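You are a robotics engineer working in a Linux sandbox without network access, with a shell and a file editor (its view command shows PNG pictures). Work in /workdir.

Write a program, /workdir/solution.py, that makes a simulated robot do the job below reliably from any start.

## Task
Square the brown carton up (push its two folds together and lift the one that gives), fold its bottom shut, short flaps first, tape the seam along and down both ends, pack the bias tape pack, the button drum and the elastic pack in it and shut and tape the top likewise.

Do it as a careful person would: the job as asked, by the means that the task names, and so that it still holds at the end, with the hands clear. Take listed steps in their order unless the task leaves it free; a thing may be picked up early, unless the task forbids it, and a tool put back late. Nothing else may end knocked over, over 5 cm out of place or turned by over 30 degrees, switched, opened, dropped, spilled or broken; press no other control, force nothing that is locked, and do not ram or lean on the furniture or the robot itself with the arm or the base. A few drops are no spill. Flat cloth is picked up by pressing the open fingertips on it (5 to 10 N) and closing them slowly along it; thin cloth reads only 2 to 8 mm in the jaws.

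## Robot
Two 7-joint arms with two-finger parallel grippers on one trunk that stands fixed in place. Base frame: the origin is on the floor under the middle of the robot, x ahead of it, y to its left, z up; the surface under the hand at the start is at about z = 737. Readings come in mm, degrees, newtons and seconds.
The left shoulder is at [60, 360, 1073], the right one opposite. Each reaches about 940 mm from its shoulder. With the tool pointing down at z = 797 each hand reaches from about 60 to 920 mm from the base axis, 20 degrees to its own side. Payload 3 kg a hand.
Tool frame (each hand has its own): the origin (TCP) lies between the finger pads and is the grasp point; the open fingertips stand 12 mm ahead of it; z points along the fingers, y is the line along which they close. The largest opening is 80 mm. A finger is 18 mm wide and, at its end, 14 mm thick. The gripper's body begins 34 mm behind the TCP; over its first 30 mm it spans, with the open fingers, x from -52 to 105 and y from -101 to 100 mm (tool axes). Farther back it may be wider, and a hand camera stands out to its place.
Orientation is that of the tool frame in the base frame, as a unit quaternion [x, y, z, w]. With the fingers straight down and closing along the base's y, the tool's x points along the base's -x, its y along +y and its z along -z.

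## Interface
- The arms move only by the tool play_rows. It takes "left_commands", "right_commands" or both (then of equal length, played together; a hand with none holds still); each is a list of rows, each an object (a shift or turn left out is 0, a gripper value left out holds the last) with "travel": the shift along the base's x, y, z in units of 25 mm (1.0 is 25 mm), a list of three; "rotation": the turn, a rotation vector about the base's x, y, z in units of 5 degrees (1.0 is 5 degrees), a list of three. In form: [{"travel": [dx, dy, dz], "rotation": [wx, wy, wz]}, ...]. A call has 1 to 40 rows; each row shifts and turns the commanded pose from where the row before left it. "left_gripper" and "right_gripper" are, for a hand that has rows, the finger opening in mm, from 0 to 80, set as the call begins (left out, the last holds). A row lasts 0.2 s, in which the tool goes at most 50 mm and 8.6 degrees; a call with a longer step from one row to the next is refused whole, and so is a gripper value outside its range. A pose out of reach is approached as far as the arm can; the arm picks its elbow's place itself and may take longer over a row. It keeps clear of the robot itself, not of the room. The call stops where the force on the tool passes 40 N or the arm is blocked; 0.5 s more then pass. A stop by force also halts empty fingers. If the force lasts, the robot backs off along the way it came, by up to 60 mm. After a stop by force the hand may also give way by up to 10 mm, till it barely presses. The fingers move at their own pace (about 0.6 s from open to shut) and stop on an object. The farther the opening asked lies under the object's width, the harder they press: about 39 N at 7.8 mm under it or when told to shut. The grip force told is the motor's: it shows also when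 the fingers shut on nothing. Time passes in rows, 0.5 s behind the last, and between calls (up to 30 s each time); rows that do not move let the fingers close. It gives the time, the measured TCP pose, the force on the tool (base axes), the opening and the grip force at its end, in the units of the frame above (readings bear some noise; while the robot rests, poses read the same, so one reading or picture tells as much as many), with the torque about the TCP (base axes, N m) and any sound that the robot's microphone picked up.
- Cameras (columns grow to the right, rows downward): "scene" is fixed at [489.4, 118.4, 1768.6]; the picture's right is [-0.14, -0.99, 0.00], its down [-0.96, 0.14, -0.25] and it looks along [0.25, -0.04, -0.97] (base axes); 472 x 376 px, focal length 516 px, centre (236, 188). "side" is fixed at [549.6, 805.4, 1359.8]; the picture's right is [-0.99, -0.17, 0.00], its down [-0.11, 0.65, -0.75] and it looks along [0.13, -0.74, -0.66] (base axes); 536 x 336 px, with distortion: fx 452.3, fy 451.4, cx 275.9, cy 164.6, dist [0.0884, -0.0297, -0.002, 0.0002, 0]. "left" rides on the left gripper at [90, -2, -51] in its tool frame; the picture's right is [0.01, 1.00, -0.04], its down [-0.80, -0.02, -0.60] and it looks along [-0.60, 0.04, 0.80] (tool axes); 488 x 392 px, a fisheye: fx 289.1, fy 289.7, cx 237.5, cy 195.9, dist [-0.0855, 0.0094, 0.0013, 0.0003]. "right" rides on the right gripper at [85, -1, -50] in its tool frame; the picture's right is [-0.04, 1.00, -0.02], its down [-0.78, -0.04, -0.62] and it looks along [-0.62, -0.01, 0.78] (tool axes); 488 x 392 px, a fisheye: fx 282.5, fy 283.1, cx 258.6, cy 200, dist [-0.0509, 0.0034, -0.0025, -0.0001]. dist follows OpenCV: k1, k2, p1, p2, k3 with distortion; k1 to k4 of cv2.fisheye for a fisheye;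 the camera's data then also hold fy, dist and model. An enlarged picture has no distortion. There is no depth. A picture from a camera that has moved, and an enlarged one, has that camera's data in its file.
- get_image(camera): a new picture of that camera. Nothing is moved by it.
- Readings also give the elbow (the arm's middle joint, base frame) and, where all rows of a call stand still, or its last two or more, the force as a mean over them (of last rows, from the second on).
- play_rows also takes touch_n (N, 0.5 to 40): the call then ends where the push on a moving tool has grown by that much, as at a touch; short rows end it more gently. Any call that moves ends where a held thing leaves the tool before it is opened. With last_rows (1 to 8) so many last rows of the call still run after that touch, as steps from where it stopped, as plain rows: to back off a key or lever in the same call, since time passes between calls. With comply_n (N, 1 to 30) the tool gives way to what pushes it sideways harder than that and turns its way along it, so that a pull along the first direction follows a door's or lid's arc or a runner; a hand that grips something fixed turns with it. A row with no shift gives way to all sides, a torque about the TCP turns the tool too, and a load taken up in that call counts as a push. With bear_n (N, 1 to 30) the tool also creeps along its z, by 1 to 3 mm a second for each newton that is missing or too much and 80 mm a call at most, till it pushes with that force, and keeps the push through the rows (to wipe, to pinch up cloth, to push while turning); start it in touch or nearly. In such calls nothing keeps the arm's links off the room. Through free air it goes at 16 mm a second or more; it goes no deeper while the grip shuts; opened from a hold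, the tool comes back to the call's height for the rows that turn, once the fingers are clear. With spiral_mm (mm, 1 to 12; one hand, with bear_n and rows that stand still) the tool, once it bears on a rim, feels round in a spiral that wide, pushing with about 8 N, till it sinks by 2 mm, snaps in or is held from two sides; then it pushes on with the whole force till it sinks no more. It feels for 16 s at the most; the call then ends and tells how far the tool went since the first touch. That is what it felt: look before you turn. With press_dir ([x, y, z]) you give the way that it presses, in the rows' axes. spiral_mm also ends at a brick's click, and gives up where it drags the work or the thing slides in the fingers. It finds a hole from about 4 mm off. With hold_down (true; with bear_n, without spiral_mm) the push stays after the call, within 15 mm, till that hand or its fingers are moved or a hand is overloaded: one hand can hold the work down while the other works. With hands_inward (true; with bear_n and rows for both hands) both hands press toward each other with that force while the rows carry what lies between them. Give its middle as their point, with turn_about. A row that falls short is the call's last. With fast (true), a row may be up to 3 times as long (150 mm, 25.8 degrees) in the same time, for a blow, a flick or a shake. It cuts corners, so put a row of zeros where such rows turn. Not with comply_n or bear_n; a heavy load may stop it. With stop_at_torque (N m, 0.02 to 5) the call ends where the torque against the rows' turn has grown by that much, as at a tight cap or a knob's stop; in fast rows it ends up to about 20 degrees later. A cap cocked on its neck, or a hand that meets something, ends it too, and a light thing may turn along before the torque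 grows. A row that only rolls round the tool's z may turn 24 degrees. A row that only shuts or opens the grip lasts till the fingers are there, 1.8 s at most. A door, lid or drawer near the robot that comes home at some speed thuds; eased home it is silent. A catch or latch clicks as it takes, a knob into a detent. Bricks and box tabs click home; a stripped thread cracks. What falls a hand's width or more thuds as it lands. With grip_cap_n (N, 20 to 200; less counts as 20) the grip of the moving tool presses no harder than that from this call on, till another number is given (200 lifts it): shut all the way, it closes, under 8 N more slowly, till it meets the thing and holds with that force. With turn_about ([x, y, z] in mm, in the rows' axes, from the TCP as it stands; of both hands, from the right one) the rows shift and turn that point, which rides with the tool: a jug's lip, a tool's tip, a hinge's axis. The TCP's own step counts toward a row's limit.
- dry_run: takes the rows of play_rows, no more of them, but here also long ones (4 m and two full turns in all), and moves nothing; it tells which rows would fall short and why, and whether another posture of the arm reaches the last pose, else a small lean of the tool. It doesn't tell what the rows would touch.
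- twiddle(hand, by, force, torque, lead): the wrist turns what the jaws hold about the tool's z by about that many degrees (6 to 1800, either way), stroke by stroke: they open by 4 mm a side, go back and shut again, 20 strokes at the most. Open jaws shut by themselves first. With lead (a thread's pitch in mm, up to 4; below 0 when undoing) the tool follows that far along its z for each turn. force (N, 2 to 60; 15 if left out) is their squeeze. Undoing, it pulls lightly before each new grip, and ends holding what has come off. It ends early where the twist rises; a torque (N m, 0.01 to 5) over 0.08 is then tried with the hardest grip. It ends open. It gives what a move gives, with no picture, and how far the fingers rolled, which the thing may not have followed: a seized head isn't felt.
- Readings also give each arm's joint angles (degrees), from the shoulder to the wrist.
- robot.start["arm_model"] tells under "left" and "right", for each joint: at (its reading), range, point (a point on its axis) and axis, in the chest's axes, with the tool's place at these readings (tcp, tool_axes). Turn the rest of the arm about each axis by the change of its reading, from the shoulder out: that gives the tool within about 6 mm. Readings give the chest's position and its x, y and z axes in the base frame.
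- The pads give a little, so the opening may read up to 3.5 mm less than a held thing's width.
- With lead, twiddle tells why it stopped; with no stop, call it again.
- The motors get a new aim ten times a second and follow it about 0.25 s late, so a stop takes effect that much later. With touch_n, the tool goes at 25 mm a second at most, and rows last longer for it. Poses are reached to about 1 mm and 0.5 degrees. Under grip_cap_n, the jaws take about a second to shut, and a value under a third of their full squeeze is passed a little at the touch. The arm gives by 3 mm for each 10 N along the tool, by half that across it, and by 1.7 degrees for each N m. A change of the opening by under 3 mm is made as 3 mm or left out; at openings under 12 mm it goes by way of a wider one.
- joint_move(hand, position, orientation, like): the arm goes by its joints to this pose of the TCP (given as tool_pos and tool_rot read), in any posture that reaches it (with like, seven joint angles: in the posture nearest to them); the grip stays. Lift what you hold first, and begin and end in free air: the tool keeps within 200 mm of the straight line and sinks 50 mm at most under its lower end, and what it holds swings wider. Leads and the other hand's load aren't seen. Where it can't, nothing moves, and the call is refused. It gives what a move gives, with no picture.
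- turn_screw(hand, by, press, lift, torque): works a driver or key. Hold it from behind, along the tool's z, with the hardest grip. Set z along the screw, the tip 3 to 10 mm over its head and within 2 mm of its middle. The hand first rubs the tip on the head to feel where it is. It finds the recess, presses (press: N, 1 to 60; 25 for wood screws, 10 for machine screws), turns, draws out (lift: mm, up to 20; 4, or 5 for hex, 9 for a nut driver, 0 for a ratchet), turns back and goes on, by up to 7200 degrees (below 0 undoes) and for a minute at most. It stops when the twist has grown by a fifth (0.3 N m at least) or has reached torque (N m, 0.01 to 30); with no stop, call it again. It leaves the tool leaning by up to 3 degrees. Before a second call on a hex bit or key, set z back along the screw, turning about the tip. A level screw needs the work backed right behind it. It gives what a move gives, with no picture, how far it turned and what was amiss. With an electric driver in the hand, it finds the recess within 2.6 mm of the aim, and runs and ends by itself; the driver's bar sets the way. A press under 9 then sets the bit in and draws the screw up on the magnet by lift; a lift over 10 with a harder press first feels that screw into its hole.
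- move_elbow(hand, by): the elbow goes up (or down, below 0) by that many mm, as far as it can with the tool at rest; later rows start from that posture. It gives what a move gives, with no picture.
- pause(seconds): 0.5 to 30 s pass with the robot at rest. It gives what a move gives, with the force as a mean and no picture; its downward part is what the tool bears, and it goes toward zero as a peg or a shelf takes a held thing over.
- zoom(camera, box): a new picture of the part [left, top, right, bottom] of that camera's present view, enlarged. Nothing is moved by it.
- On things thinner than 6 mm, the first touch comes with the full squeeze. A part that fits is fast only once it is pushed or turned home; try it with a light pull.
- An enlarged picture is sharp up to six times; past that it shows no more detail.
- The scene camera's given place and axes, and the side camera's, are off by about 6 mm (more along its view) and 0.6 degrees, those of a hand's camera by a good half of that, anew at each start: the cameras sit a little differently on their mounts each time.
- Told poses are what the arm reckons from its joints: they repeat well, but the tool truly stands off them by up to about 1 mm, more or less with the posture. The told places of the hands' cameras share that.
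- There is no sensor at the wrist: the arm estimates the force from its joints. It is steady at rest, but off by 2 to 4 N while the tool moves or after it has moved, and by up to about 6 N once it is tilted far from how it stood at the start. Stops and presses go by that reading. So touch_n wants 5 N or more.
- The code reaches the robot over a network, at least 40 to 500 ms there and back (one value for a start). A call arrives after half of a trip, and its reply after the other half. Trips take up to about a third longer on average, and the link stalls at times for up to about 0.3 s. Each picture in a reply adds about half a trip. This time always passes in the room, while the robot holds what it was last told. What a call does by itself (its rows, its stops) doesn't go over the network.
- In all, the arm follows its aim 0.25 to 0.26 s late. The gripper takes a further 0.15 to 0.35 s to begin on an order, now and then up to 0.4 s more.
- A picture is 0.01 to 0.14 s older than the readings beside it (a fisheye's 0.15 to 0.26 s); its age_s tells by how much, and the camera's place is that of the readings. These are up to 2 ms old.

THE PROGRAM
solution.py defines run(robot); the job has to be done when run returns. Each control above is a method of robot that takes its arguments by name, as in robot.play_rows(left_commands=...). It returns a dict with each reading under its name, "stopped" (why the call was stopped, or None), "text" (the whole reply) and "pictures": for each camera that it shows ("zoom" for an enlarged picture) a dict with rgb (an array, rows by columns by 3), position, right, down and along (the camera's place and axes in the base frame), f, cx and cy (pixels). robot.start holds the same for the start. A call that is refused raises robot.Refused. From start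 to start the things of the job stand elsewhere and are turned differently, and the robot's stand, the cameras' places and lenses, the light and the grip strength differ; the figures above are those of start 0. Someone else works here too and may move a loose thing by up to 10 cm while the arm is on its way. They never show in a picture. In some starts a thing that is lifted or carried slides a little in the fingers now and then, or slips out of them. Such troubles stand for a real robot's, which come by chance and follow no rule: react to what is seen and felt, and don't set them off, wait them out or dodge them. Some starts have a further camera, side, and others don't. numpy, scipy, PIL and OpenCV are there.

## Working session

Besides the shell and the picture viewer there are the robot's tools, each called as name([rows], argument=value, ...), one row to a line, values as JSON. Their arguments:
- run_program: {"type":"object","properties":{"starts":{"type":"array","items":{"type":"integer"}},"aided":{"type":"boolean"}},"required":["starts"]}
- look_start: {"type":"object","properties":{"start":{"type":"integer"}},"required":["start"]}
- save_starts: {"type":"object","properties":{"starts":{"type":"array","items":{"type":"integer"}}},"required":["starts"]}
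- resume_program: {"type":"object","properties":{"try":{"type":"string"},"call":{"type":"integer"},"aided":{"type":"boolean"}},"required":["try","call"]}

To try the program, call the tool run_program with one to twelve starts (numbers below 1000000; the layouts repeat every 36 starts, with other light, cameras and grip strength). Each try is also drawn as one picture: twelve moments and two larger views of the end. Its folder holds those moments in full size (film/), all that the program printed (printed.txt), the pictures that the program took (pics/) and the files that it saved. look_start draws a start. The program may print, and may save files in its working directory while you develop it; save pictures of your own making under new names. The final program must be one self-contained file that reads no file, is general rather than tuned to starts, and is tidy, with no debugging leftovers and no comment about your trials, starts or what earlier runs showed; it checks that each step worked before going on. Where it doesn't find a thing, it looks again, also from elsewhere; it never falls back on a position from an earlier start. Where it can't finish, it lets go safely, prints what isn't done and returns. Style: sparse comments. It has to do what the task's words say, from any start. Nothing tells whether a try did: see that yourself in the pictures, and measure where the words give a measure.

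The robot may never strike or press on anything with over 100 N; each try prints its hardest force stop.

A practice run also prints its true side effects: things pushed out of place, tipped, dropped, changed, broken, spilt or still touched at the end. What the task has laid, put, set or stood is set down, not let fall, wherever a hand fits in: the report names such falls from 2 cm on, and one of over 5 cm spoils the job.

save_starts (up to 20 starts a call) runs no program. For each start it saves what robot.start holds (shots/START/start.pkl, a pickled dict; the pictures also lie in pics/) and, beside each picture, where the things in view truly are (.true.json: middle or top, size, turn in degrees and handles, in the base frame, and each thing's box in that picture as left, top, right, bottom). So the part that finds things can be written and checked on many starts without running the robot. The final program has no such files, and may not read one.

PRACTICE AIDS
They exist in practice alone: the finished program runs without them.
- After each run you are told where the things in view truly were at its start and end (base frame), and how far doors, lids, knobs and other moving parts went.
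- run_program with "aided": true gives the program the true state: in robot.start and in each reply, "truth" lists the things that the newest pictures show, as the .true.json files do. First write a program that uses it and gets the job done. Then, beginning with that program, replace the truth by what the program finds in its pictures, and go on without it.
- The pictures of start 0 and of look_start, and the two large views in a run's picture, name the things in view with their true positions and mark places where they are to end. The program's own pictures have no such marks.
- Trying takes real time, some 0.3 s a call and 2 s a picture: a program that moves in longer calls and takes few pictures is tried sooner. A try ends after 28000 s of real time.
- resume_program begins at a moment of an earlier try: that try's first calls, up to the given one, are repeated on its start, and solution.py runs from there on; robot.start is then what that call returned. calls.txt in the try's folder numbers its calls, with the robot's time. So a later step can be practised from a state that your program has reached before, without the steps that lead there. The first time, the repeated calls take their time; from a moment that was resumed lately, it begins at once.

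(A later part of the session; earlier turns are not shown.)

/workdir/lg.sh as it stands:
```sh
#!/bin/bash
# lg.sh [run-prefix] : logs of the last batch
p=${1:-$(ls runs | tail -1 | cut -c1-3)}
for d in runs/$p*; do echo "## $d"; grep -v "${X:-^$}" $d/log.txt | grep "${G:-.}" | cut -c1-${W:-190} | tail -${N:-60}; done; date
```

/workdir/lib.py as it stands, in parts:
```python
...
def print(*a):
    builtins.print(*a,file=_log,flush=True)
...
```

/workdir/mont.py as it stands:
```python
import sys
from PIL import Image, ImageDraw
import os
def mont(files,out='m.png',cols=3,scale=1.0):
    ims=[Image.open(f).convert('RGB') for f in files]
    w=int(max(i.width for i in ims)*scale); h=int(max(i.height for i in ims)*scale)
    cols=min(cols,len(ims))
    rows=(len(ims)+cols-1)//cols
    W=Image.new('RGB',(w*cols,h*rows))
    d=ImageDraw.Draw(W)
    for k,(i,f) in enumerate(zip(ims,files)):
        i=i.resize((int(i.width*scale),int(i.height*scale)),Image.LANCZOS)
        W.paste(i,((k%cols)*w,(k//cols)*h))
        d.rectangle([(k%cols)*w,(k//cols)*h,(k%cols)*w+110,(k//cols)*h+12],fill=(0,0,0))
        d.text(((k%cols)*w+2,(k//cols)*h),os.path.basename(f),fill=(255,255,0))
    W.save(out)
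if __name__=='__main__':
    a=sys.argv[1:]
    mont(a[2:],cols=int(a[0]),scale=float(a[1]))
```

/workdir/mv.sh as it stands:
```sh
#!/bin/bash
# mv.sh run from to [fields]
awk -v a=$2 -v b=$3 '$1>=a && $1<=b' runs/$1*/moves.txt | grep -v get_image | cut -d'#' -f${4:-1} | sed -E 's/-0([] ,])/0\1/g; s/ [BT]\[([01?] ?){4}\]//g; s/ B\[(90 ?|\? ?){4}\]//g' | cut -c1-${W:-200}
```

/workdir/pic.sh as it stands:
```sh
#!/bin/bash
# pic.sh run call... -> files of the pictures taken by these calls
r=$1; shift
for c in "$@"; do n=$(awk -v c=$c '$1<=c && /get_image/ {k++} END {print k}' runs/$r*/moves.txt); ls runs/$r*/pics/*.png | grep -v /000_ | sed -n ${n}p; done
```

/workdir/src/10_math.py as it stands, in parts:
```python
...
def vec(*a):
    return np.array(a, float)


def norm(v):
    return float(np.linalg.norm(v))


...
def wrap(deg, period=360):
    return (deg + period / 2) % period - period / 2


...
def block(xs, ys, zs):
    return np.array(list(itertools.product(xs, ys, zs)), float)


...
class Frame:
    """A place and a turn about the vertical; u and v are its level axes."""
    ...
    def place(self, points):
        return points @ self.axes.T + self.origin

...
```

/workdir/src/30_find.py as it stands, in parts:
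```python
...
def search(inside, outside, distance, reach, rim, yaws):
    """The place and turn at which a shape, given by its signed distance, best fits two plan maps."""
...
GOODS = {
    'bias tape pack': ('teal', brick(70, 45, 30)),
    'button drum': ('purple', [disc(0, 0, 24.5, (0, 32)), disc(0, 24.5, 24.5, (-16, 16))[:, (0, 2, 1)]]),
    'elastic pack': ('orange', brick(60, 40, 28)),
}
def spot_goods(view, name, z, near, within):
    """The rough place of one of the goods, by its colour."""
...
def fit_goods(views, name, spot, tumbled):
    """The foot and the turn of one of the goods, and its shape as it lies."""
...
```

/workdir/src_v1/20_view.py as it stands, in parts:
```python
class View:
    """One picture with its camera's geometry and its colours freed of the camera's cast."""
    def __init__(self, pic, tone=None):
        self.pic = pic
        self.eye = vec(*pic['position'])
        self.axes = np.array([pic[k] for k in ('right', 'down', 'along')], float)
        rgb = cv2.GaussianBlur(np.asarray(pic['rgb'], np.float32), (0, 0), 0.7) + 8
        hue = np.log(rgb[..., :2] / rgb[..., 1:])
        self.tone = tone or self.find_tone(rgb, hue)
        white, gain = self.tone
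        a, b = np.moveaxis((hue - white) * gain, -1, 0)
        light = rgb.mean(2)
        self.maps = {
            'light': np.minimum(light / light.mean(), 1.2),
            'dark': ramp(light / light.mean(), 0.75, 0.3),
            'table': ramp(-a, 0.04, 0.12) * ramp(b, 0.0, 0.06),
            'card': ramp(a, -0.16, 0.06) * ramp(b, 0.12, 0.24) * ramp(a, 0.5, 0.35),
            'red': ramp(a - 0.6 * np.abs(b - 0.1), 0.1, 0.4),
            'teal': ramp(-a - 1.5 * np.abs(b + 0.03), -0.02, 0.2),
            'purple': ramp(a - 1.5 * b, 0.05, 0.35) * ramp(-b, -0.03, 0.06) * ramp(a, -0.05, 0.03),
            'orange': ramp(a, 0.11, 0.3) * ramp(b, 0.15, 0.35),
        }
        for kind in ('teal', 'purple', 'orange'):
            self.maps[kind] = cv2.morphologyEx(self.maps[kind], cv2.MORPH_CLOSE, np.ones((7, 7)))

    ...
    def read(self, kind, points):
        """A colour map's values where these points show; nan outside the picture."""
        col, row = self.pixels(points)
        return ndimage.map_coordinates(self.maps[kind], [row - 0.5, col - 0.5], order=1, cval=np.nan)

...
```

```bash
cd /workdir && X='done [0-9] \|done 1[0-4]\|BOX\|END\|>> .*held thing\|tape_far_end.*row 1$' W=140 ./lg.sh 088; grep -h 'BOX 1\|BOX none' runs/088*/log.txt | sed -E 's/.*BOX //' | tr '\n' ';'; python3 mont.py 3 0.62 runs/088*/ends.png
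```

```text
## runs/088_start37
## runs/088_start47
## runs/088_start54
[58 103s] REFUSED stand_up joint_move it found no way there; nothing moved
[117 236s] Taping stopped: stopped in row 5 (left hand): the held thing left the tool; the commanded pose is now the measured one
[131 258s] ACT grip_gun [188. 271.] 1 plate
[333 674s] ACT grip_gun [186. 288.] -6 plate
## runs/088_start55
[306 713s] Taping stopped: stopped in row 5 (left hand): the held thing left the tool; the commanded pose is now the measured one
[320 738s] ACT grip_gun [198. 354.] 1 plate
[328 760s] Taping stopped: stopped in row 23 (left hand): the held thing left the tool; the commanded pose is now the measured one
[338 778s] ACT drag_gun [ 86. 169.] 36 roll
[350 802s] ACT hoist_gun [ 80. 302.] 38 roll
[357 820s] Taping stopped: stopped in row 5 (left hand): the held thing left the tool; the commanded pose is now the measured one
[367 840s] ACT hoist_gun [ 76. 301.] 39 roll
[391 901s] ACT grip_gun [ 38. 243.] -37 plate
[442 1012s] Taping stopped: stopped in row 17 (left hand): the held thing left the tool; the commanded pose is now the measured one
[453 1031s] ACT grip_gun [299. 197.] 55 plate
## runs/088_start56
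[263 556s] Packing the elastic pack stopped: the fingers missed the elastic pack
## runs/088_start57
## runs/088_start58
[50 104s] REFUSED stand_up joint_move it found no way there; nothing moved
[165 366s] REFUSED turn_over joint_move it found no way there; nothing moved
## runs/088_start59
## runs/088_start60
[210 470s] Packing the bias tape pack stopped: the hand met something above the bias tape pack
[249 546s] Packing the button drum stopped: stopped in row 6 (right hand): the held thing left the tool; the commanded pose is now the measu
## runs/088_start61
[216 452s] Packing the bias tape pack stopped: the hand met something above the bias tape pack
[232 475s] Packing the bias tape pack stopped: the hand met something above the bias tape pack
[248 498s] Packing the bias tape pack stopped: the hand met something above the bias tape pack
[266 527s] >> veer the right forearm leant on something, up to 50 N | stopped in row 8 (right hand): the arm was blocked
[266 527s] Packing the bias tape pack stopped: stopped in row 8 (right hand): the arm was blocked; the commanded pose is now the measured on
[267 528s] >> lift_hands the right forearm leant on something, up to 44 N | stopped in row 2 (right hand): the arm was blocked (forearm on s
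[267 528s] FAILED 9 pack the bias tape pack Failed('stopped in row 2 (right hand): the arm was blocked (forearm on something outside); the c
## runs/088_start62
[58 97s] >> open_tube stopped in row 3 (left hand): the force on the tool passed its limit at 46 N 
[59 99s] Squaring stopped: stopped in row 3 (left hand): the force on the tool passed its limit at 46 N (the readings are from after the sto
## runs/088_start63
[172 364s] REFUSED turn_over joint_move it found no way there; nothing moved
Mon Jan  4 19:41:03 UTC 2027
1 [-2.9  5.3] -0.1;1 [4.4 1.9] -0.2;1 [0.1 4.8] 0.4;1 [6.9 0. ] -0.2;1 [-1.4  3.4] -0.1;1 [-1.   3.9] -0.2;1 [ 5.2 -1. ] -0.1;1 [-0.8  2.3] -0.4;1 [ 4.7 -0.7] -0.3;1 [ 3.9 -0.5] -0.1;1 [ 2.2 -0.8] -0.2;1 [ 4.6 -0.6] 0.1;1 [-2.4  2.3] -0.6;1 [ 2.7 -1.7] -0.3;1 [-2.8  2.5] -0.1;1 [ 6.5 -0.2] -0.7;1 [-1.6  5.5] -0.1;1 [6.3 2.1] -0.6;1 [-0.7  3.7] 0.6;1 [3.1 0.4] 0.1;1 [-2.9  6.2] 0.1;1 [3.7 2.5] -0.4;1 [-0.8  5.1] 0.2;1 [-3.3  3.4] -0.4;1 [3.7 0.4] -0.6;1 [-2.6  2.6] -0.4;1 [ 3.2 -1.5] -0.8;
```

View /workdir/m.png

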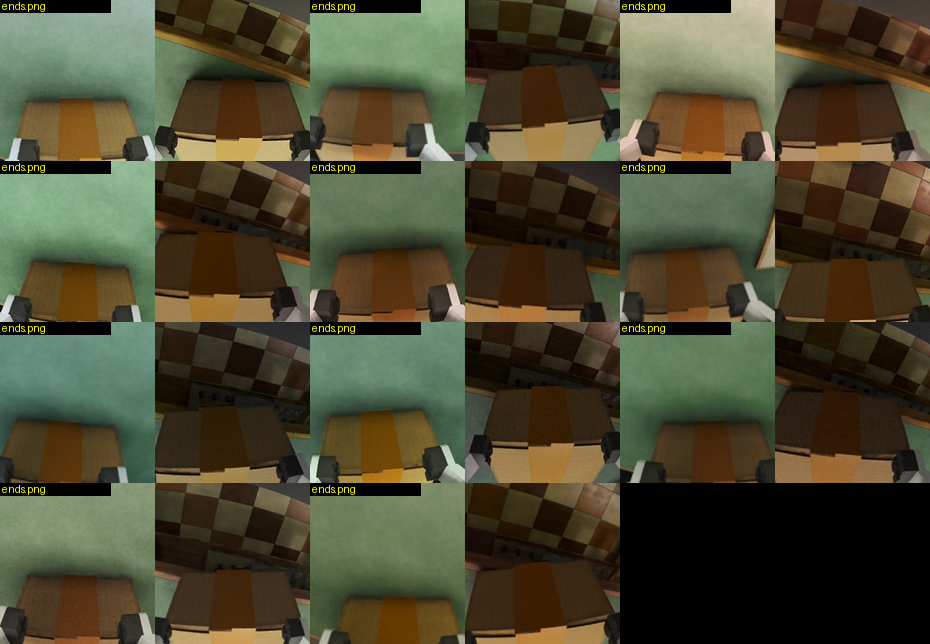

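```bash
cd /workdir && cat > rt.sh <<'EOF'
W=400 ./mv.sh $1 $2 $3 $4 | sed -E 's/ L [-0-9,]+ F[-0-9,]+ w[0-9]+//; s/W8[0-9].*t90//; s/# [-0-9,]+ ([-0-9,]+) /# \1 /' | cut -c1-${W:-170}
EOF
bash rt.sh 088_start61 210 217 1,2;  bash rt.sh 088_start61 232 232 1,2; bash rt.sh 088_start61 248 248 1,2; bash rt.sh 088_start61 255 267 1,2; bash rt.sh 088_start60 208 211 1,3; ./mv.sh 088_start62 48 59 | cut -c1-150;  python3 mont.py 2 1 $(./pic.sh 088_start61 209 213 268 269)
```

```text
210 veer R 554,-383,971 F0,0,1 w65   # 9,-2,-9,137,-17,44,-41 
211 veer R 554,-383,878 F0,1,1 w65   # 8,10,-9,139,-20,30,-37 
214 veer R 555,-340,859 F-1,-1,0 w62   # 15,17,-12,130,2,45,36 
215 pick R 554,-339,802 F0,0,1 w62   # 16,24,-13,130,6,38,34 
216 pick R 555,-339,783 F1,0,3 w62  stopped in row 8 (right hand): touch # 16,27,-12,129,6,36,34 
217 lift_hands R 554,-339,981 F1,1,0 w62   # 18,3,-15,126,-1,62,38 
232 pick R 556,-338,779 F0,-1,2 w61  stopped in row 9 (right hand): touch # 12,29,-7,124,-5,43,46 
248 pick R 554,-339,788 F-1,1,8 w62  stopped in row 7 (right hand): touch # 5,25,-3,132,11,30,27 
255 veer R 430,-250,1082 F2,0,0 w62   # 10,-30,6,146,4,63,-11 
258 veer R 553,-381,971 F1,0,1 w65   # 2,-2,-2,137,-16,44,-41 
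259 veer R 554,-381,878 F1,0,1 w65   # 2,10,-3,139,-20,31,-36 
262 veer R 569,-347,971 F1,0,-1 w68   # -1,0,4,136,-16,42,-142 
263 veer R 569,-347,875 F1,0,1 w68   # -1,12,3,137,-24,29,-134 
266 veer R 573,-348,931 F0,0,-1 w65  the right forearm leant on something, up to 50 N | stopped in row 8 (right hand): the arm was blocked # -84,60,90,133,-74,66,-154 
267 lift_hands R 573,-342,948 F1,-1,-1 w65  the right forearm leant on something, up to 44 N | stopped in row 2 (right hand): the arm was blocked (forearm on something ou
208 veer R 755,-56,874 F0,2,1 w67   # tape 740,-67,770 y33 t0 | button 750,-167,770 y115 t0 | elastic 668,-129,769 y130 t0 
209 pick R 755,-56,816 F0,1,2 w67   # tape 750,-95,770 y32 t0 | button 750,-167,770 y115 t0 | elastic 668,-129,769 y130 t0 
210 pick R 756,-55,795 F0,1,3 w67  stopped in row 9 (right hand): touch # tape 750,-95,770 y32 t0 | button 750,-167,770 y115 t0 | elastic 668,-129,769 y130 t0 
211 lift_hands R 755,-57,992 F0,3,0 w67   # tape 750,-96,770 y32 t0 | button 750,-167,770 y115 t0 | elastic 668,-129,769 y130 t0 
50 open_tube L 486,267,770 F-2,2,1 w40 R 485,-147,770 F-1,0,-1 w40 W2 flat 486,61,741 y-91 t0  
51 feel L 487,267,752 F-1,1,-1 w40 R 484,-147,770 F-1,0,-1 w40 W2 flat 486,61,741 y-91 t0 stopped in row 12 (left hand): touch 
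52 open_tube L 486,268,753 F-1,1,-1 w40 R 485,-146,754 F-1,1,0 w40 W2 flat 486,61,741 y-91 t0  
53 open_tube L 486,254,752 F-1,20,2 w40 R 485,-133,755 F1,-16,-2 w40 W2 flat 486,60,741 y-91 t0  
54 open_tube L 486,256,752 F-1,24,2 w40 R 485,-128,796 F-1,-25,1 w40 W2 flat 488,63,754 y-90 t6  
55 open_tube L 486,259,753 F-2,16,3 w40 R 485,-125,796 F0,-17,0 w40 W2 flat 487,66,754 y-90 t7  
56 open_tube L 486,267,752 F1,34,4 w40 R 487,-104,858 F0,-37,10 w40 W2 flat 488,77,774 y-90 t17  
57 open_tube L 488,274,755 F-1,34,-10 w40 R 487,-101,857 F-1,-31,9 w40 W2 flat 489,81,778 y-90 t16  
58 open_tube L 488,277,754 F-2,3,1 w40 R 487,-95,862 F-1,-1,-1 w40 W2 flat 489,77,742 y-90 t0 stopped in row 3 (left hand): the force on the tool pass
59 open_tube L 486,261,757 F-2,2,3 w40 R 487,-96,862 F-1,-1,-1 w40 W2 flat 489,69,741 y-90 t0  
```

View /workdir/m.png

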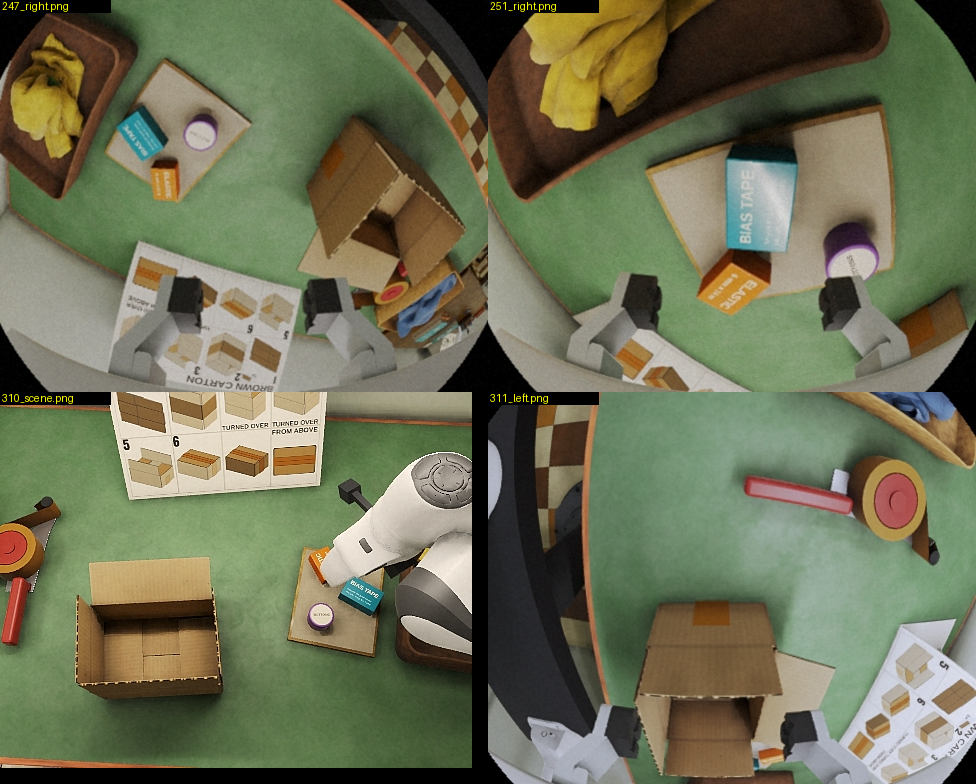

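```bash
cd /workdir && cat lib.py | head -30; ls vt; cat > vt/gq.py <<'EOF'
import sys, glob, json, re
import numpy as np
from PIL import Image
src=''.join(open(f).read()+'\n' for f in sorted(glob.glob('/workdir/src/[123]*.py')))
exec(src)
def load(f):
    d=json.load(open(f[:-4]+'.json')); d['rgb']=np.asarray(Image.open(f).convert('RGB')); return d
Q=[]
_fs=fit_solids
def fit_solids(*a):
    r=_fs(*a); Q.append(r[1]); return r
for run in sys.argv[1:]:
    pics=[f for f in sorted(glob.glob(run+'/pics/*.png')) if '/000_' not in f]
    tone=View(load(run+'/pics/000_right.png')).tone
    n=0; last=''; out=[]
    done=[int(m) for m in re.findall(r'\[(\d+) \d+s\] done (?:9|10) ',open(run+'/log.txt').read())]
    for l in open(run+'/moves.txt'):
        if 'get_image' in l:
            n+=1
            if l.split()[1] in ('pick','find_goods'):
                name=list(GOODS)[sum(int(l.split()[0])>d for d in done)]
                m=re.findall(name.split()[-2]+r' ([-0-9,]+) y(-?\d+) t(\d+)',last.split('#')[2])
                if not m: continue
                c=vec(*map(float,m[-1][0].split(','))); yaw=float(m[-1][1])
                z=float(re.search(r'done 0 .*\(.*,([0-9.]+)\)',open(run+'/log.txt').read()).group(1))
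                v=View(load(pics[n-1]),tone); spot=spot_goods(v,name,z,c,200); Q.clear()
                f=None if spot is None else fit_goods([v],name,spot,False)
                if isinstance(f,tuple) and len(f)==3: f=f[1:]
                out.append('%s%s %s'%(l.split()[1][0].upper(),name[1],'none' if not f else '%.2f/%.0f/%.0f'%(Q[-1],norm((f[0].origin-c)[:2]),0 if 'drum' in name else abs(wrap(f[0].yaw-yaw,180)))))
        elif '#' in l: last=l
    print(run[-11:],' '.join(out),flush=True)
EOF
python3 vt/gq.py runs/088_start* runs/087_start{44,52,53}
```

```text
import numpy as np, cv2, json
from scipy.spatial.transform import Rotation as Rot
np.set_printoptions(precision=1,suppress=True,linewidth=200)
HANDS=('left','right')
X,Y,Z=np.eye(3)
def V(*a): return np.array(a,float)
def unit(v): v=np.asarray(v,float); return v/np.linalg.norm(v)
def rot(axis,deg): return Rot.from_rotvec(unit(axis)*np.radians(deg)).as_matrix()
DOWN=np.diag([-1.,1,-1])
def down(yaw): return rot(Z,yaw)@DOWN
def rv(R): return np.degrees(Rot.from_matrix(R).as_rotvec())
def frame(z,y):
    z=unit(z); y=unit(np.asarray(y,float)-z*np.dot(y,z)); return np.column_stack([np.cross(y,z),y,z])
class Bot:
    def __init__(s,robot):
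        s.r=robot; s.last=robot.start; s.T={}; s.cmd={}
        if 'left_tool_pos' not in s.last: s.last=robot.pause(seconds=0.5)
        s.take(s.last); s.sync()
    def take(s,r):
        if 'left_tool_pos' in r:
            s.last=r; builtins.print('%.1f'%r['time_s'],*[str(x) for h in HANDS for x in (s.pos(h).round(),s.q(h).round())],file=_ql,flush=True)
        s.fresh=set()
        for t in r.get('truth') or []: s.T[t['name']]=t; s.fresh.add(t['name'])
        return r
    def sync(s,hands=HANDS):
        for h in hands: s.cmd[h]=(s.pos(h),s.R(h))
    def pos(s,h): return np.array(s.last[h+'_tool_pos'],float)
    def R(s,h): return Rot.from_quat(s.last[h+'_tool_rot']).as_matrix()
    def F(s,h): return np.array(s.last[h+'_wrist_force'],float)
    def M(s,h): return np.array(s.last[h+'_ft_torque'],float)
bench.py
carry.py
col.py
col2.py
data.py
fg.py
flat.py
g2.py
gun.py
items.py
lay.py
pads.npy
pads.py
pads2.py
plan.py
sh2.py
sh3.py
shifts.py
show.py
088_start37 Fi 0.78/10/1 Pi 0.76/5/0 Fu 0.58/9/0 Pu 0.77/5/0 Fl 0.63/8/0 Pl 0.69/4/0
088_start47 Fi 0.36/15/29 Pi 0.74/3/0 Fu 0.38/8/0 Pu 0.78/4/0 Fu 0.46/3/0 Pu 0.81/4/0 Fl 0.46/4/0 Pl 0.65/4/1
088_start54 Fi 0.67/4/0 Pi 0.88/4/0 Fu 0.48/4/0 Pu 0.71/5/0 Fl 0.58/4/2 Pl 0.76/4/0
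088_start55 Fi 0.72/7/1 Pi 0.93/3/1 Fu 0.57/7/0 Pu 0.80/5/0 Fl 0.68/6/1 Pl 0.83/3/1
088_start56 Fi 0.65/10/1 Pi 0.80/5/0 Fu 0.38/8/0 Pu 0.71/3/0 Fl 0.39/9/1 Pl none Pl none Pl none Pl none Pl none Fl 0.41/9/2 Pl 0.70/3/1
088_start57 Fi 0.61/4/0 Pi 0.95/2/0 Fu 0.50/5/0 Pu 0.78/2/0 Fl 0.76/4/0 Pl 0.51/2/0
088_start58 Fi 0.44/1/4 Pi 0.81/1/0 Fu 0.49/5/0 Pu 0.83/1/0 Fl 0.56/5/1 Pl 0.66/1/2
088_start59 Fi 0.67/4/1 Pi 0.92/3/0 Fu 0.49/3/0 Pu 0.83/2/0 Fl 0.64/6/2 Pl 0.71/4/0
088_start60 Fi 0.60/2/2 Pi 0.93/4/1 Fi 0.57/8/6 Pi 0.93/4/0 Fu 0.44/1/0 Pu 0.70/3/0 Fu 0.46/1/0 Pu 0.75/2/0 Fl 0.64/2/1 Pl 0.85/3/0
088_start61 Fi 0.73/3/1 Pi 0.34/23/90 Fi 0.71/3/2 Pi 0.33/23/90 Fi 0.71/2/1 Pi 0.34/23/90 Fi 0.72/3/2 Pi 0.33/24/90 Pi 0.89/3/0
088_start62 Fi 0.47/3/2 Pi 0.64/2/1 Fu 0.50/3/0 Pu 0.82/2/0 Fl 0.51/7/4 Pl 0.74/0/0
088_start63 Fi 0.66/12/1 Pi 0.91/8/1 Fu 0.62/14/0 Pu 0.85/8/0 Fl 0.62/14/1 Pl 0.75/7/0
087_start44 Fi 0.74/9/0 Pi 0.92/7/0 Fi 0.69/12/1 Pi 0.93/7/0 Fu 0.42/9/0 Pu 0.71/7/0 Fl 0.53/9/1 Pl 0.84/6/1
087_start52 Fi 0.66/2/1 Pi 0.88/2/0 Fu 0.43/1/0 Pu 0.85/2/0 Fl 0.70/4/0 Pl 0.80/2/0
087_start53 Fi 0.71/4/1 Pi 0.65/4/0 Fi 0.67/4/0 Pi 0.66/5/0 Fu 0.37/6/0 Pu 0.72/6/0 Fl 0.64/3/0 Pl none Pl 0.76/3/0
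```

```bash
cd /workdir && grep -n 'pick get_image' runs/088_start56/moves.txt | cut -d: -f2 | tr '\n' ' '; bash rt.sh 088_start56 240 264 1,3 | sed -E 's/# .*(elastic)/# \1/'; python3 mont.py 3 0.7 $(./pic.sh 088_start56 $(grep 'pick get_image' runs/088_start56/moves.txt | cut -d' ' -f1 | tail -6))
```

```text
201 pick get_image right 222 pick get_image right 243 pick get_image right 247 pick get_image right 251 pick get_image right 255 pick get_image right 258 pick get_image right 275 pick get_image right 240 veer R 319,-272,981 F-2,0,0 w66   # elastic 752,-39,769 y-47 t0 
241 veer R 318,-271,883 F-3,4,-1 w66   # elastic 752,-39,769 y-47 t0 
244 veer R 322,-306,981 F-2,2,-2 w69   # elastic 752,-39,769 y-47 t0 
245 veer R 323,-305,886 F-3,1,-1 w69   # elastic 752,-39,769 y-47 t0 
248 veer R 324,-347,981 F-2,0,-1 w69   # elastic 752,-39,769 y-47 t0 
249 veer R 324,-346,882 F-4,0,1 w69   # elastic 752,-39,769 y-47 t0 
252 veer R 309,-272,981 F-1,1,-1 w74   # elastic 752,-39,769 y-47 t0 
253 veer R 307,-272,884 F-3,2,-1 w74   # elastic 752,-39,769 y-47 t0 
256 veer R 250,-234,954 F-2,0,-1 w74   # elastic 752,-39,769 y-47 t0 
259 veer R 290,-236,868 F-2,2,-1 w62   # elastic 752,-39,769 y-47 t0 
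260 pick R 290,-235,810 F-1,1,0 w62   # elastic 752,-39,769 y-47 t0 
261 pick R 291,-235,778 F0,1,0 w62   # elastic 752,-39,769 y-47 t0 
262 pick R 291,-235,778 F0,1,0 w0   # elastic 752,-39,769 y-47 t0 
263 pick R 291,-235,778 F0,1,0 w61   # elastic 752,-39,769 y-47 t0 
264 lift_hands R 290,-236,991 F-1,1,-3 w61   # elastic 752,-39,769 y-47 t0 
```

View /workdir/m.png

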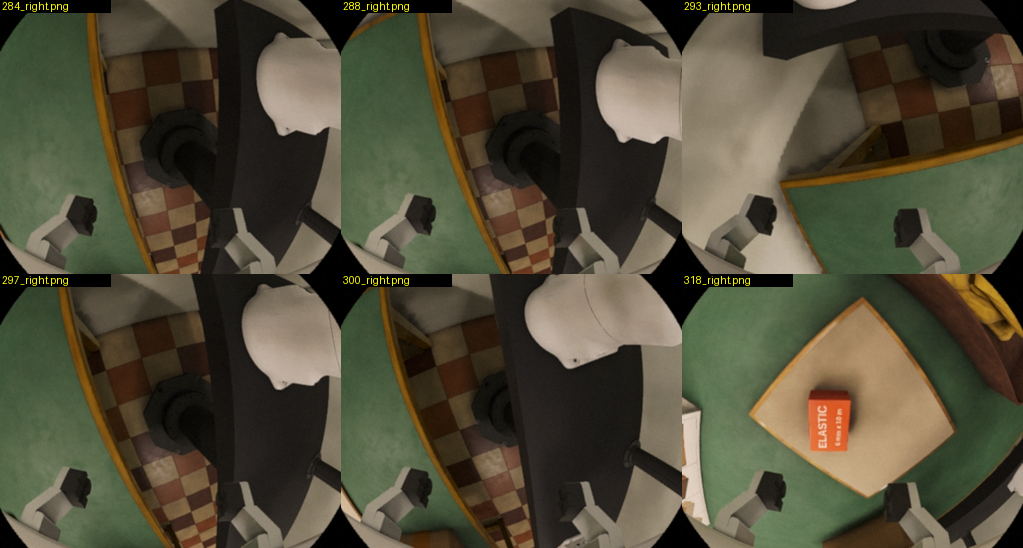

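```bash
cd /workdir && sed -n 46,89p src/20_view.py; cat > vt/oc.py <<'EOF'
import sys, glob, json, re
import numpy as np
from PIL import Image
src=''.join(open(f).read()+'\n' for f in sorted(glob.glob('/workdir/src/[123]*.py')))
exec(src.replace("        for kind in ('teal', 'purple', 'orange'):","        self.maps['a']=a; self.maps['b']=b\n        for kind in ('teal', 'purple', 'orange'):"))
def load(f):
    d=json.load(open(f[:-4]+'.json')); d['rgb']=np.asarray(Image.open(f).convert('RGB')); return d
for run in sys.argv[1:]:
    pics=[f for f in sorted(glob.glob(run+'/pics/*.png')) if '/000_' not in f]
    tone=View(load(run+'/pics/000_right.png')).tone
    n=0; last=''; out=[]
    for l in open(run+'/moves.txt'):
        if 'get_image' in l:
            n+=1
            if l.split()[1] in ('pick','find_goods'):
                m=re.findall(r'elastic ([-0-9,]+) y(-?\d+) t(\d+)',last.split('#')[2])
                if not m: continue
                c=vec(*map(float,m[-1][0].split(','))); yaw=float(m[-1][1])
                v=View(load(pics[n-1]),tone); P=Frame(*c[:2],yaw,c[2]+14).place(block(range(-24,25,4),range(-14,15,4),[0]))
                a,b=v.read('a',P),v.read('b',P)
                if np.isfinite(a).all():
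                    k=a>np.median(a); out.append('%s%.2f,%.2f'%(l.split()[1][0].upper(),np.median(a[k]),np.median(b[k])))
        elif '#' in l: last=l
    print(run[-11:],' '.join(out[:1]+out[-4:]),flush=True)
EOF
python3 vt/oc.py runs/088_start* runs/087_start{44,52,53}
```

```text
            t = np.minimum(np.arctan2(r, z), 1.6)
            bent = t * (1 + k[0] * t**2 + k[1] * t**4 + k[2] * t**6 + k[3] * t**8)
        else:
            t = np.minimum(r / np.maximum(z, 1e-6), 1.2)
            bent = t * (1 + k[0] * t**2 + k[1] * t**4)
        return c['cx'] + c['f'] * bent * x / r, c['cy'] + c.get('fy', c['f']) * bent * y / r

    def read(self, kind, points):
        """A colour map's values where these points show; nan outside the picture."""
        col, row = self.pixels(points)
        return ndimage.map_coordinates(self.maps[kind], [row - 0.5, col - 0.5], order=1, cval=np.nan)

    def outline(self, corners):
        """The ends of the edges that bound a convex solid in this picture."""
        rays = corners - self.eye
        basis = aim(rays.mean(0), self.axes[0])
        seen = rays @ basis
        hull = cv2.convexHull((1000 * seen[:, :2] / np.maximum(seen[:, 2:], 1)).astype(np.float32), returnPoints=False)
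        return corners[hull[:, 0]], corners[np.roll(hull[:, 0], -1)]

    def contrast(self, kind, a, b, width):
        """How much more of a colour lies just inside these edges than just outside."""
        if not len(a):
            return 0.0
        n = max(2, 72 // len(a))
        on = a[:, None] + (b - a)[:, None] * ((np.arange(n) + 0.5) / n)[:, None]
        span = np.cross(unit(b - self.eye), unit(a - self.eye))
        out = unit(span)[:, None, None] * (width * vec(0.2, 0.5, 1))[:, None]
        inner, outer = self.read(kind, np.array([on[:, :, None] - out, on[:, :, None] + out]))
        return float(np.average(np.nan_to_num(inner - outer).mean((1, 2)), weights=np.linalg.norm(span, axis=1) + 1e-9))


def climb(score, start, scales, widths):
    """Maximise score(state, width), coarse to fine; entries with a scale of zero stay."""
    state = vec(*start)
    moves = np.array([m for m in np.diag(vec(*scales)) if m.any()])
    simplex = np.vstack([np.zeros(len(moves)), 0.5 * np.eye(len(moves))])
    for width in widths:
        best = optimize.minimize(lambda x: -score(state + width * x @ moves, width), simplex[0], method='Nelder-Mead',
                                 options={'initial_simplex': simplex, 'xatol': 0.04, 'fatol': 1, 'maxfev': 300})
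        state = state + width * best.x @ moves
    return state, -best.fun


088_start37 F0.29,0.59 F0.28,0.58 P0.29,0.78 F0.29,0.59 P0.38,0.61
088_start47 F0.23,0.41 P0.45,0.65 F0.23,0.42 F0.23,0.41 P0.35,0.44
088_start54 F0.25,0.51 F0.25,0.50 P0.32,0.72 F0.25,0.51 P0.75,0.78
088_start55 F0.32,0.62 F0.31,0.61 P0.37,0.76 F0.31,0.60 P0.65,0.72
088_start56 F0.29,0.33 P0.41,0.49 F0.29,0.34 F0.28,0.32 P0.53,0.46
088_start57 F0.36,0.52 F0.37,0.54 P0.56,0.70 F0.36,0.52 P0.28,0.29
088_start58 F0.36,0.57 F0.35,0.58 P0.77,0.85 F0.36,0.57 P0.64,0.79
088_start59 F0.05,0.08 F0.37,0.55 P0.49,0.84 F0.38,0.61 P0.62,0.73
088_start60 F0.29,0.46 F0.28,0.44 P0.39,0.51 F0.28,0.45 P0.52,0.62
088_start61 F0.22,0.58 P0.24,0.69 F0.20,0.56 P0.24,0.69 P0.22,0.58
088_start62 F0.30,0.51 F0.32,0.52 P0.41,0.71 F0.31,0.53 P0.84,0.79
088_start63 F0.51,0.50 F0.51,0.50 P0.36,0.44 F0.50,0.48 P0.74,0.46
087_start44 F0.26,0.51 F0.24,0.51 P0.22,0.66 F0.24,0.50 P0.45,0.90
087_start52 F0.32,0.53 F0.31,0.50 P0.67,0.88 F0.31,0.51 P0.60,0.94
087_start53 F0.25,0.53 P0.53,0.61 F0.26,0.53 P0.07,0.04 P0.25,0.55
```

```bash
cd /workdir && for r in runs/088* runs/087*; do echo -n "${r: -11} "; grep -A5 -m1 -E '^[0-9]+ feel .* w40 ' $r/moves.txt | tail -4 | sed -E 's/^[0-9]+ [a-z_]+ L ([-0-9]+),([-0-9]+),([-0-9]+) F[-0-9]+,([-0-9]+),([-0-9]+) w40 R ([-0-9]+),([-0-9]+),([-0-9]+) F[-0-9]+,([-0-9]+),([-0-9]+) w40 (W[0-9?]+).* y(-?[0-9]+) (t[0-9]+).*/z\3 F\4,\9 \11/' | sed -E 's/ [0-9]+$//' | cut -c1-40 | tr '\n' '|'; grep -A5 -m1 -E '^[0-9]+ feel .* w40 ' $r/moves.txt | tail -4 | grep -oE ' W[0-9?]+| t[0-9]+ ' | tr -d '\n'; echo; done; grep -c 'Squaring stopped' runs/08[0-8]*/log.txt | grep -v ':0'
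```

```text
088_start37 z760 F22,-21|z760 F25,-25|z760 F12,-16|z760 F5,-4| W3 t0  t0  t0  t0  W19 t0  t0  t0  t0  W19 t0  t0  t0  t0  W45 t0  t0  t0  t0 
088_start47 z758 F18,-20|z758 F20,-19|z758 F9,-10|z757 F3,-3| W2 t0  t0  t0  t0  W21 t0  t0  t0  t0  W21 t0  t0  t0  t0  W45 t1  t0  t0  t0 
088_start54 z759 F20,-19|z758 F23,-19|z758 F12,-12|z758 F8,-4| W2 t0  t0  t0  t0  W18 t0  t0  t0  t0  W18 t0  t0  t0  t0  W45 t0  t0  t0  t0 
088_start55 z756 F18,-19|z756 F21,-22|z756 F10,-14|z755 F5,-6| W2 t0  t0  t0  t0  W18 t0  t0  t0  t0  W18 t0  t0  t0  t0  W45 t0  t0  t0  t0 
088_start56 z756 F20,-18|z756 F20,-18|z756 F9,-12|z756 F3,-2| W2 t0  t0  t0  t0  W21 t0  t0  t0  t0  W21 t0  t0  t0  t0  W45 t1  t0  t0  t0 
088_start57 z760 F18,-16|z760 F21,-22|z760 F10,-13|z759 F7,-5| W2 t0  t0  t0  t0  W18 t0  t0  t0  t0  W19 t0  t0  t0  t0  W46 t0  t0  t0  t0 
088_start58 z756 F21,-19|z756 F22,-20|z756 F9,-12|z756 F5,-6| W2 t0  t0  t0  t0  W19 t0  t0  t0  t0  W18 t0  t0  t0  t0  W45 t0  t0  t0  t0 
088_start59 z754 F19,-19|z753 F23,-22|z753 F11,-15|z753 F8,-6| W2 t0  t0  t0  t0  W19 t0  t0  t0  t0  W19 t0  t0  t0  t0  W45 t0  t0  t0  t0 
088_start60 z756 F17,-19|z756 F20,-18|z756 F10,-10|z755 F7,-3| W2 t0  t0  t0  t0  W20 t0  t0  t0  t0  W20 t0  t0  t0  t0  W45 t1  t0  t0  t0 
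088_start61 z745 F22,-23|z745 F24,-21|z745 F11,-15|z745 F6,-6| W2 t0  t0  t0  t0  W18 t0  t0  t0  t0  W18 t0  t0  t0  t0  W45 t0  t0  t0  t0 
088_start62 z752 F20,-16|z752 F24,-25|z753 F16,-17|z752 F34,-37| W2 t0  t0  t0  t0  W2 t6  t0  t0  t0  W2 t7  t0  t0  t0  W2 t17  t0  t0  t0 
088_start63 z744 F19,-20|z744 F19,-18|z744 F7,-11|z744 F3,-6| W2 t0  t0  t0  t0  W21 t0  t0  t0  t0  W21 t0  t0  t0  t0  W45 t1  t0  t0  t0 
087_start37 z760 F23,-22|z760 F26,-26|z761 F13,-17|z760 F8,-8| W3 t0  t0  t0  t0  W19 t0  t0  t0  t0  W19 t0  t0  t0  t0  W45 t0  t0  t0  t0 
087_start44 43 open_tube L 392,374,748 F1,24,-1 w41 |44 open_tube L 393,375,748 F2,26,-0 w41 |z748 F14,-16|z748 F8,-6| W2 t0  t0  t0  t0  W19 t0  t0  t0  t0  W19 t0  t0  t0  t0  W46 t0  t0  t0  t0 
087_start47 z758 F18,-19|z758 F22,-20|z758 F12,-13|z758 F7,-6| W2 t0  t0  t0  t0  W18 t0  t0  t0  t0  W18 t0  t0  t0  t0  W45 t0  t0  t0  t0 
087_start52 z748 F19,-16|z748 F14,-13|z748 F9,-12|z747 F4,-3| W2 t0  t0  t0  t0  W20 t0  t0  t0  t0  W21 t0  t0  t0  t0  W46 t1  t0  t0  t0 
087_start53 z759 F23,-23|z758 F26,-25|z759 F15,-16|z758 F8,-6| W2 t0  t0  t0  t0  W18 t0  t0  t0  t0  W18 t0  t0  t0  t0  W45 t0  t0  t0  t0 
087_start62 z753 F20,-19|z753 F22,-21|z753 F11,-14|z752 F7,-8| W2 t0  t0  t0  t0  W18 t0  t0  t0  t0  W18 t0  t0  t0  t0  W45 t0  t0  t0  t0 
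runs/088_start62/log.txt:1
```

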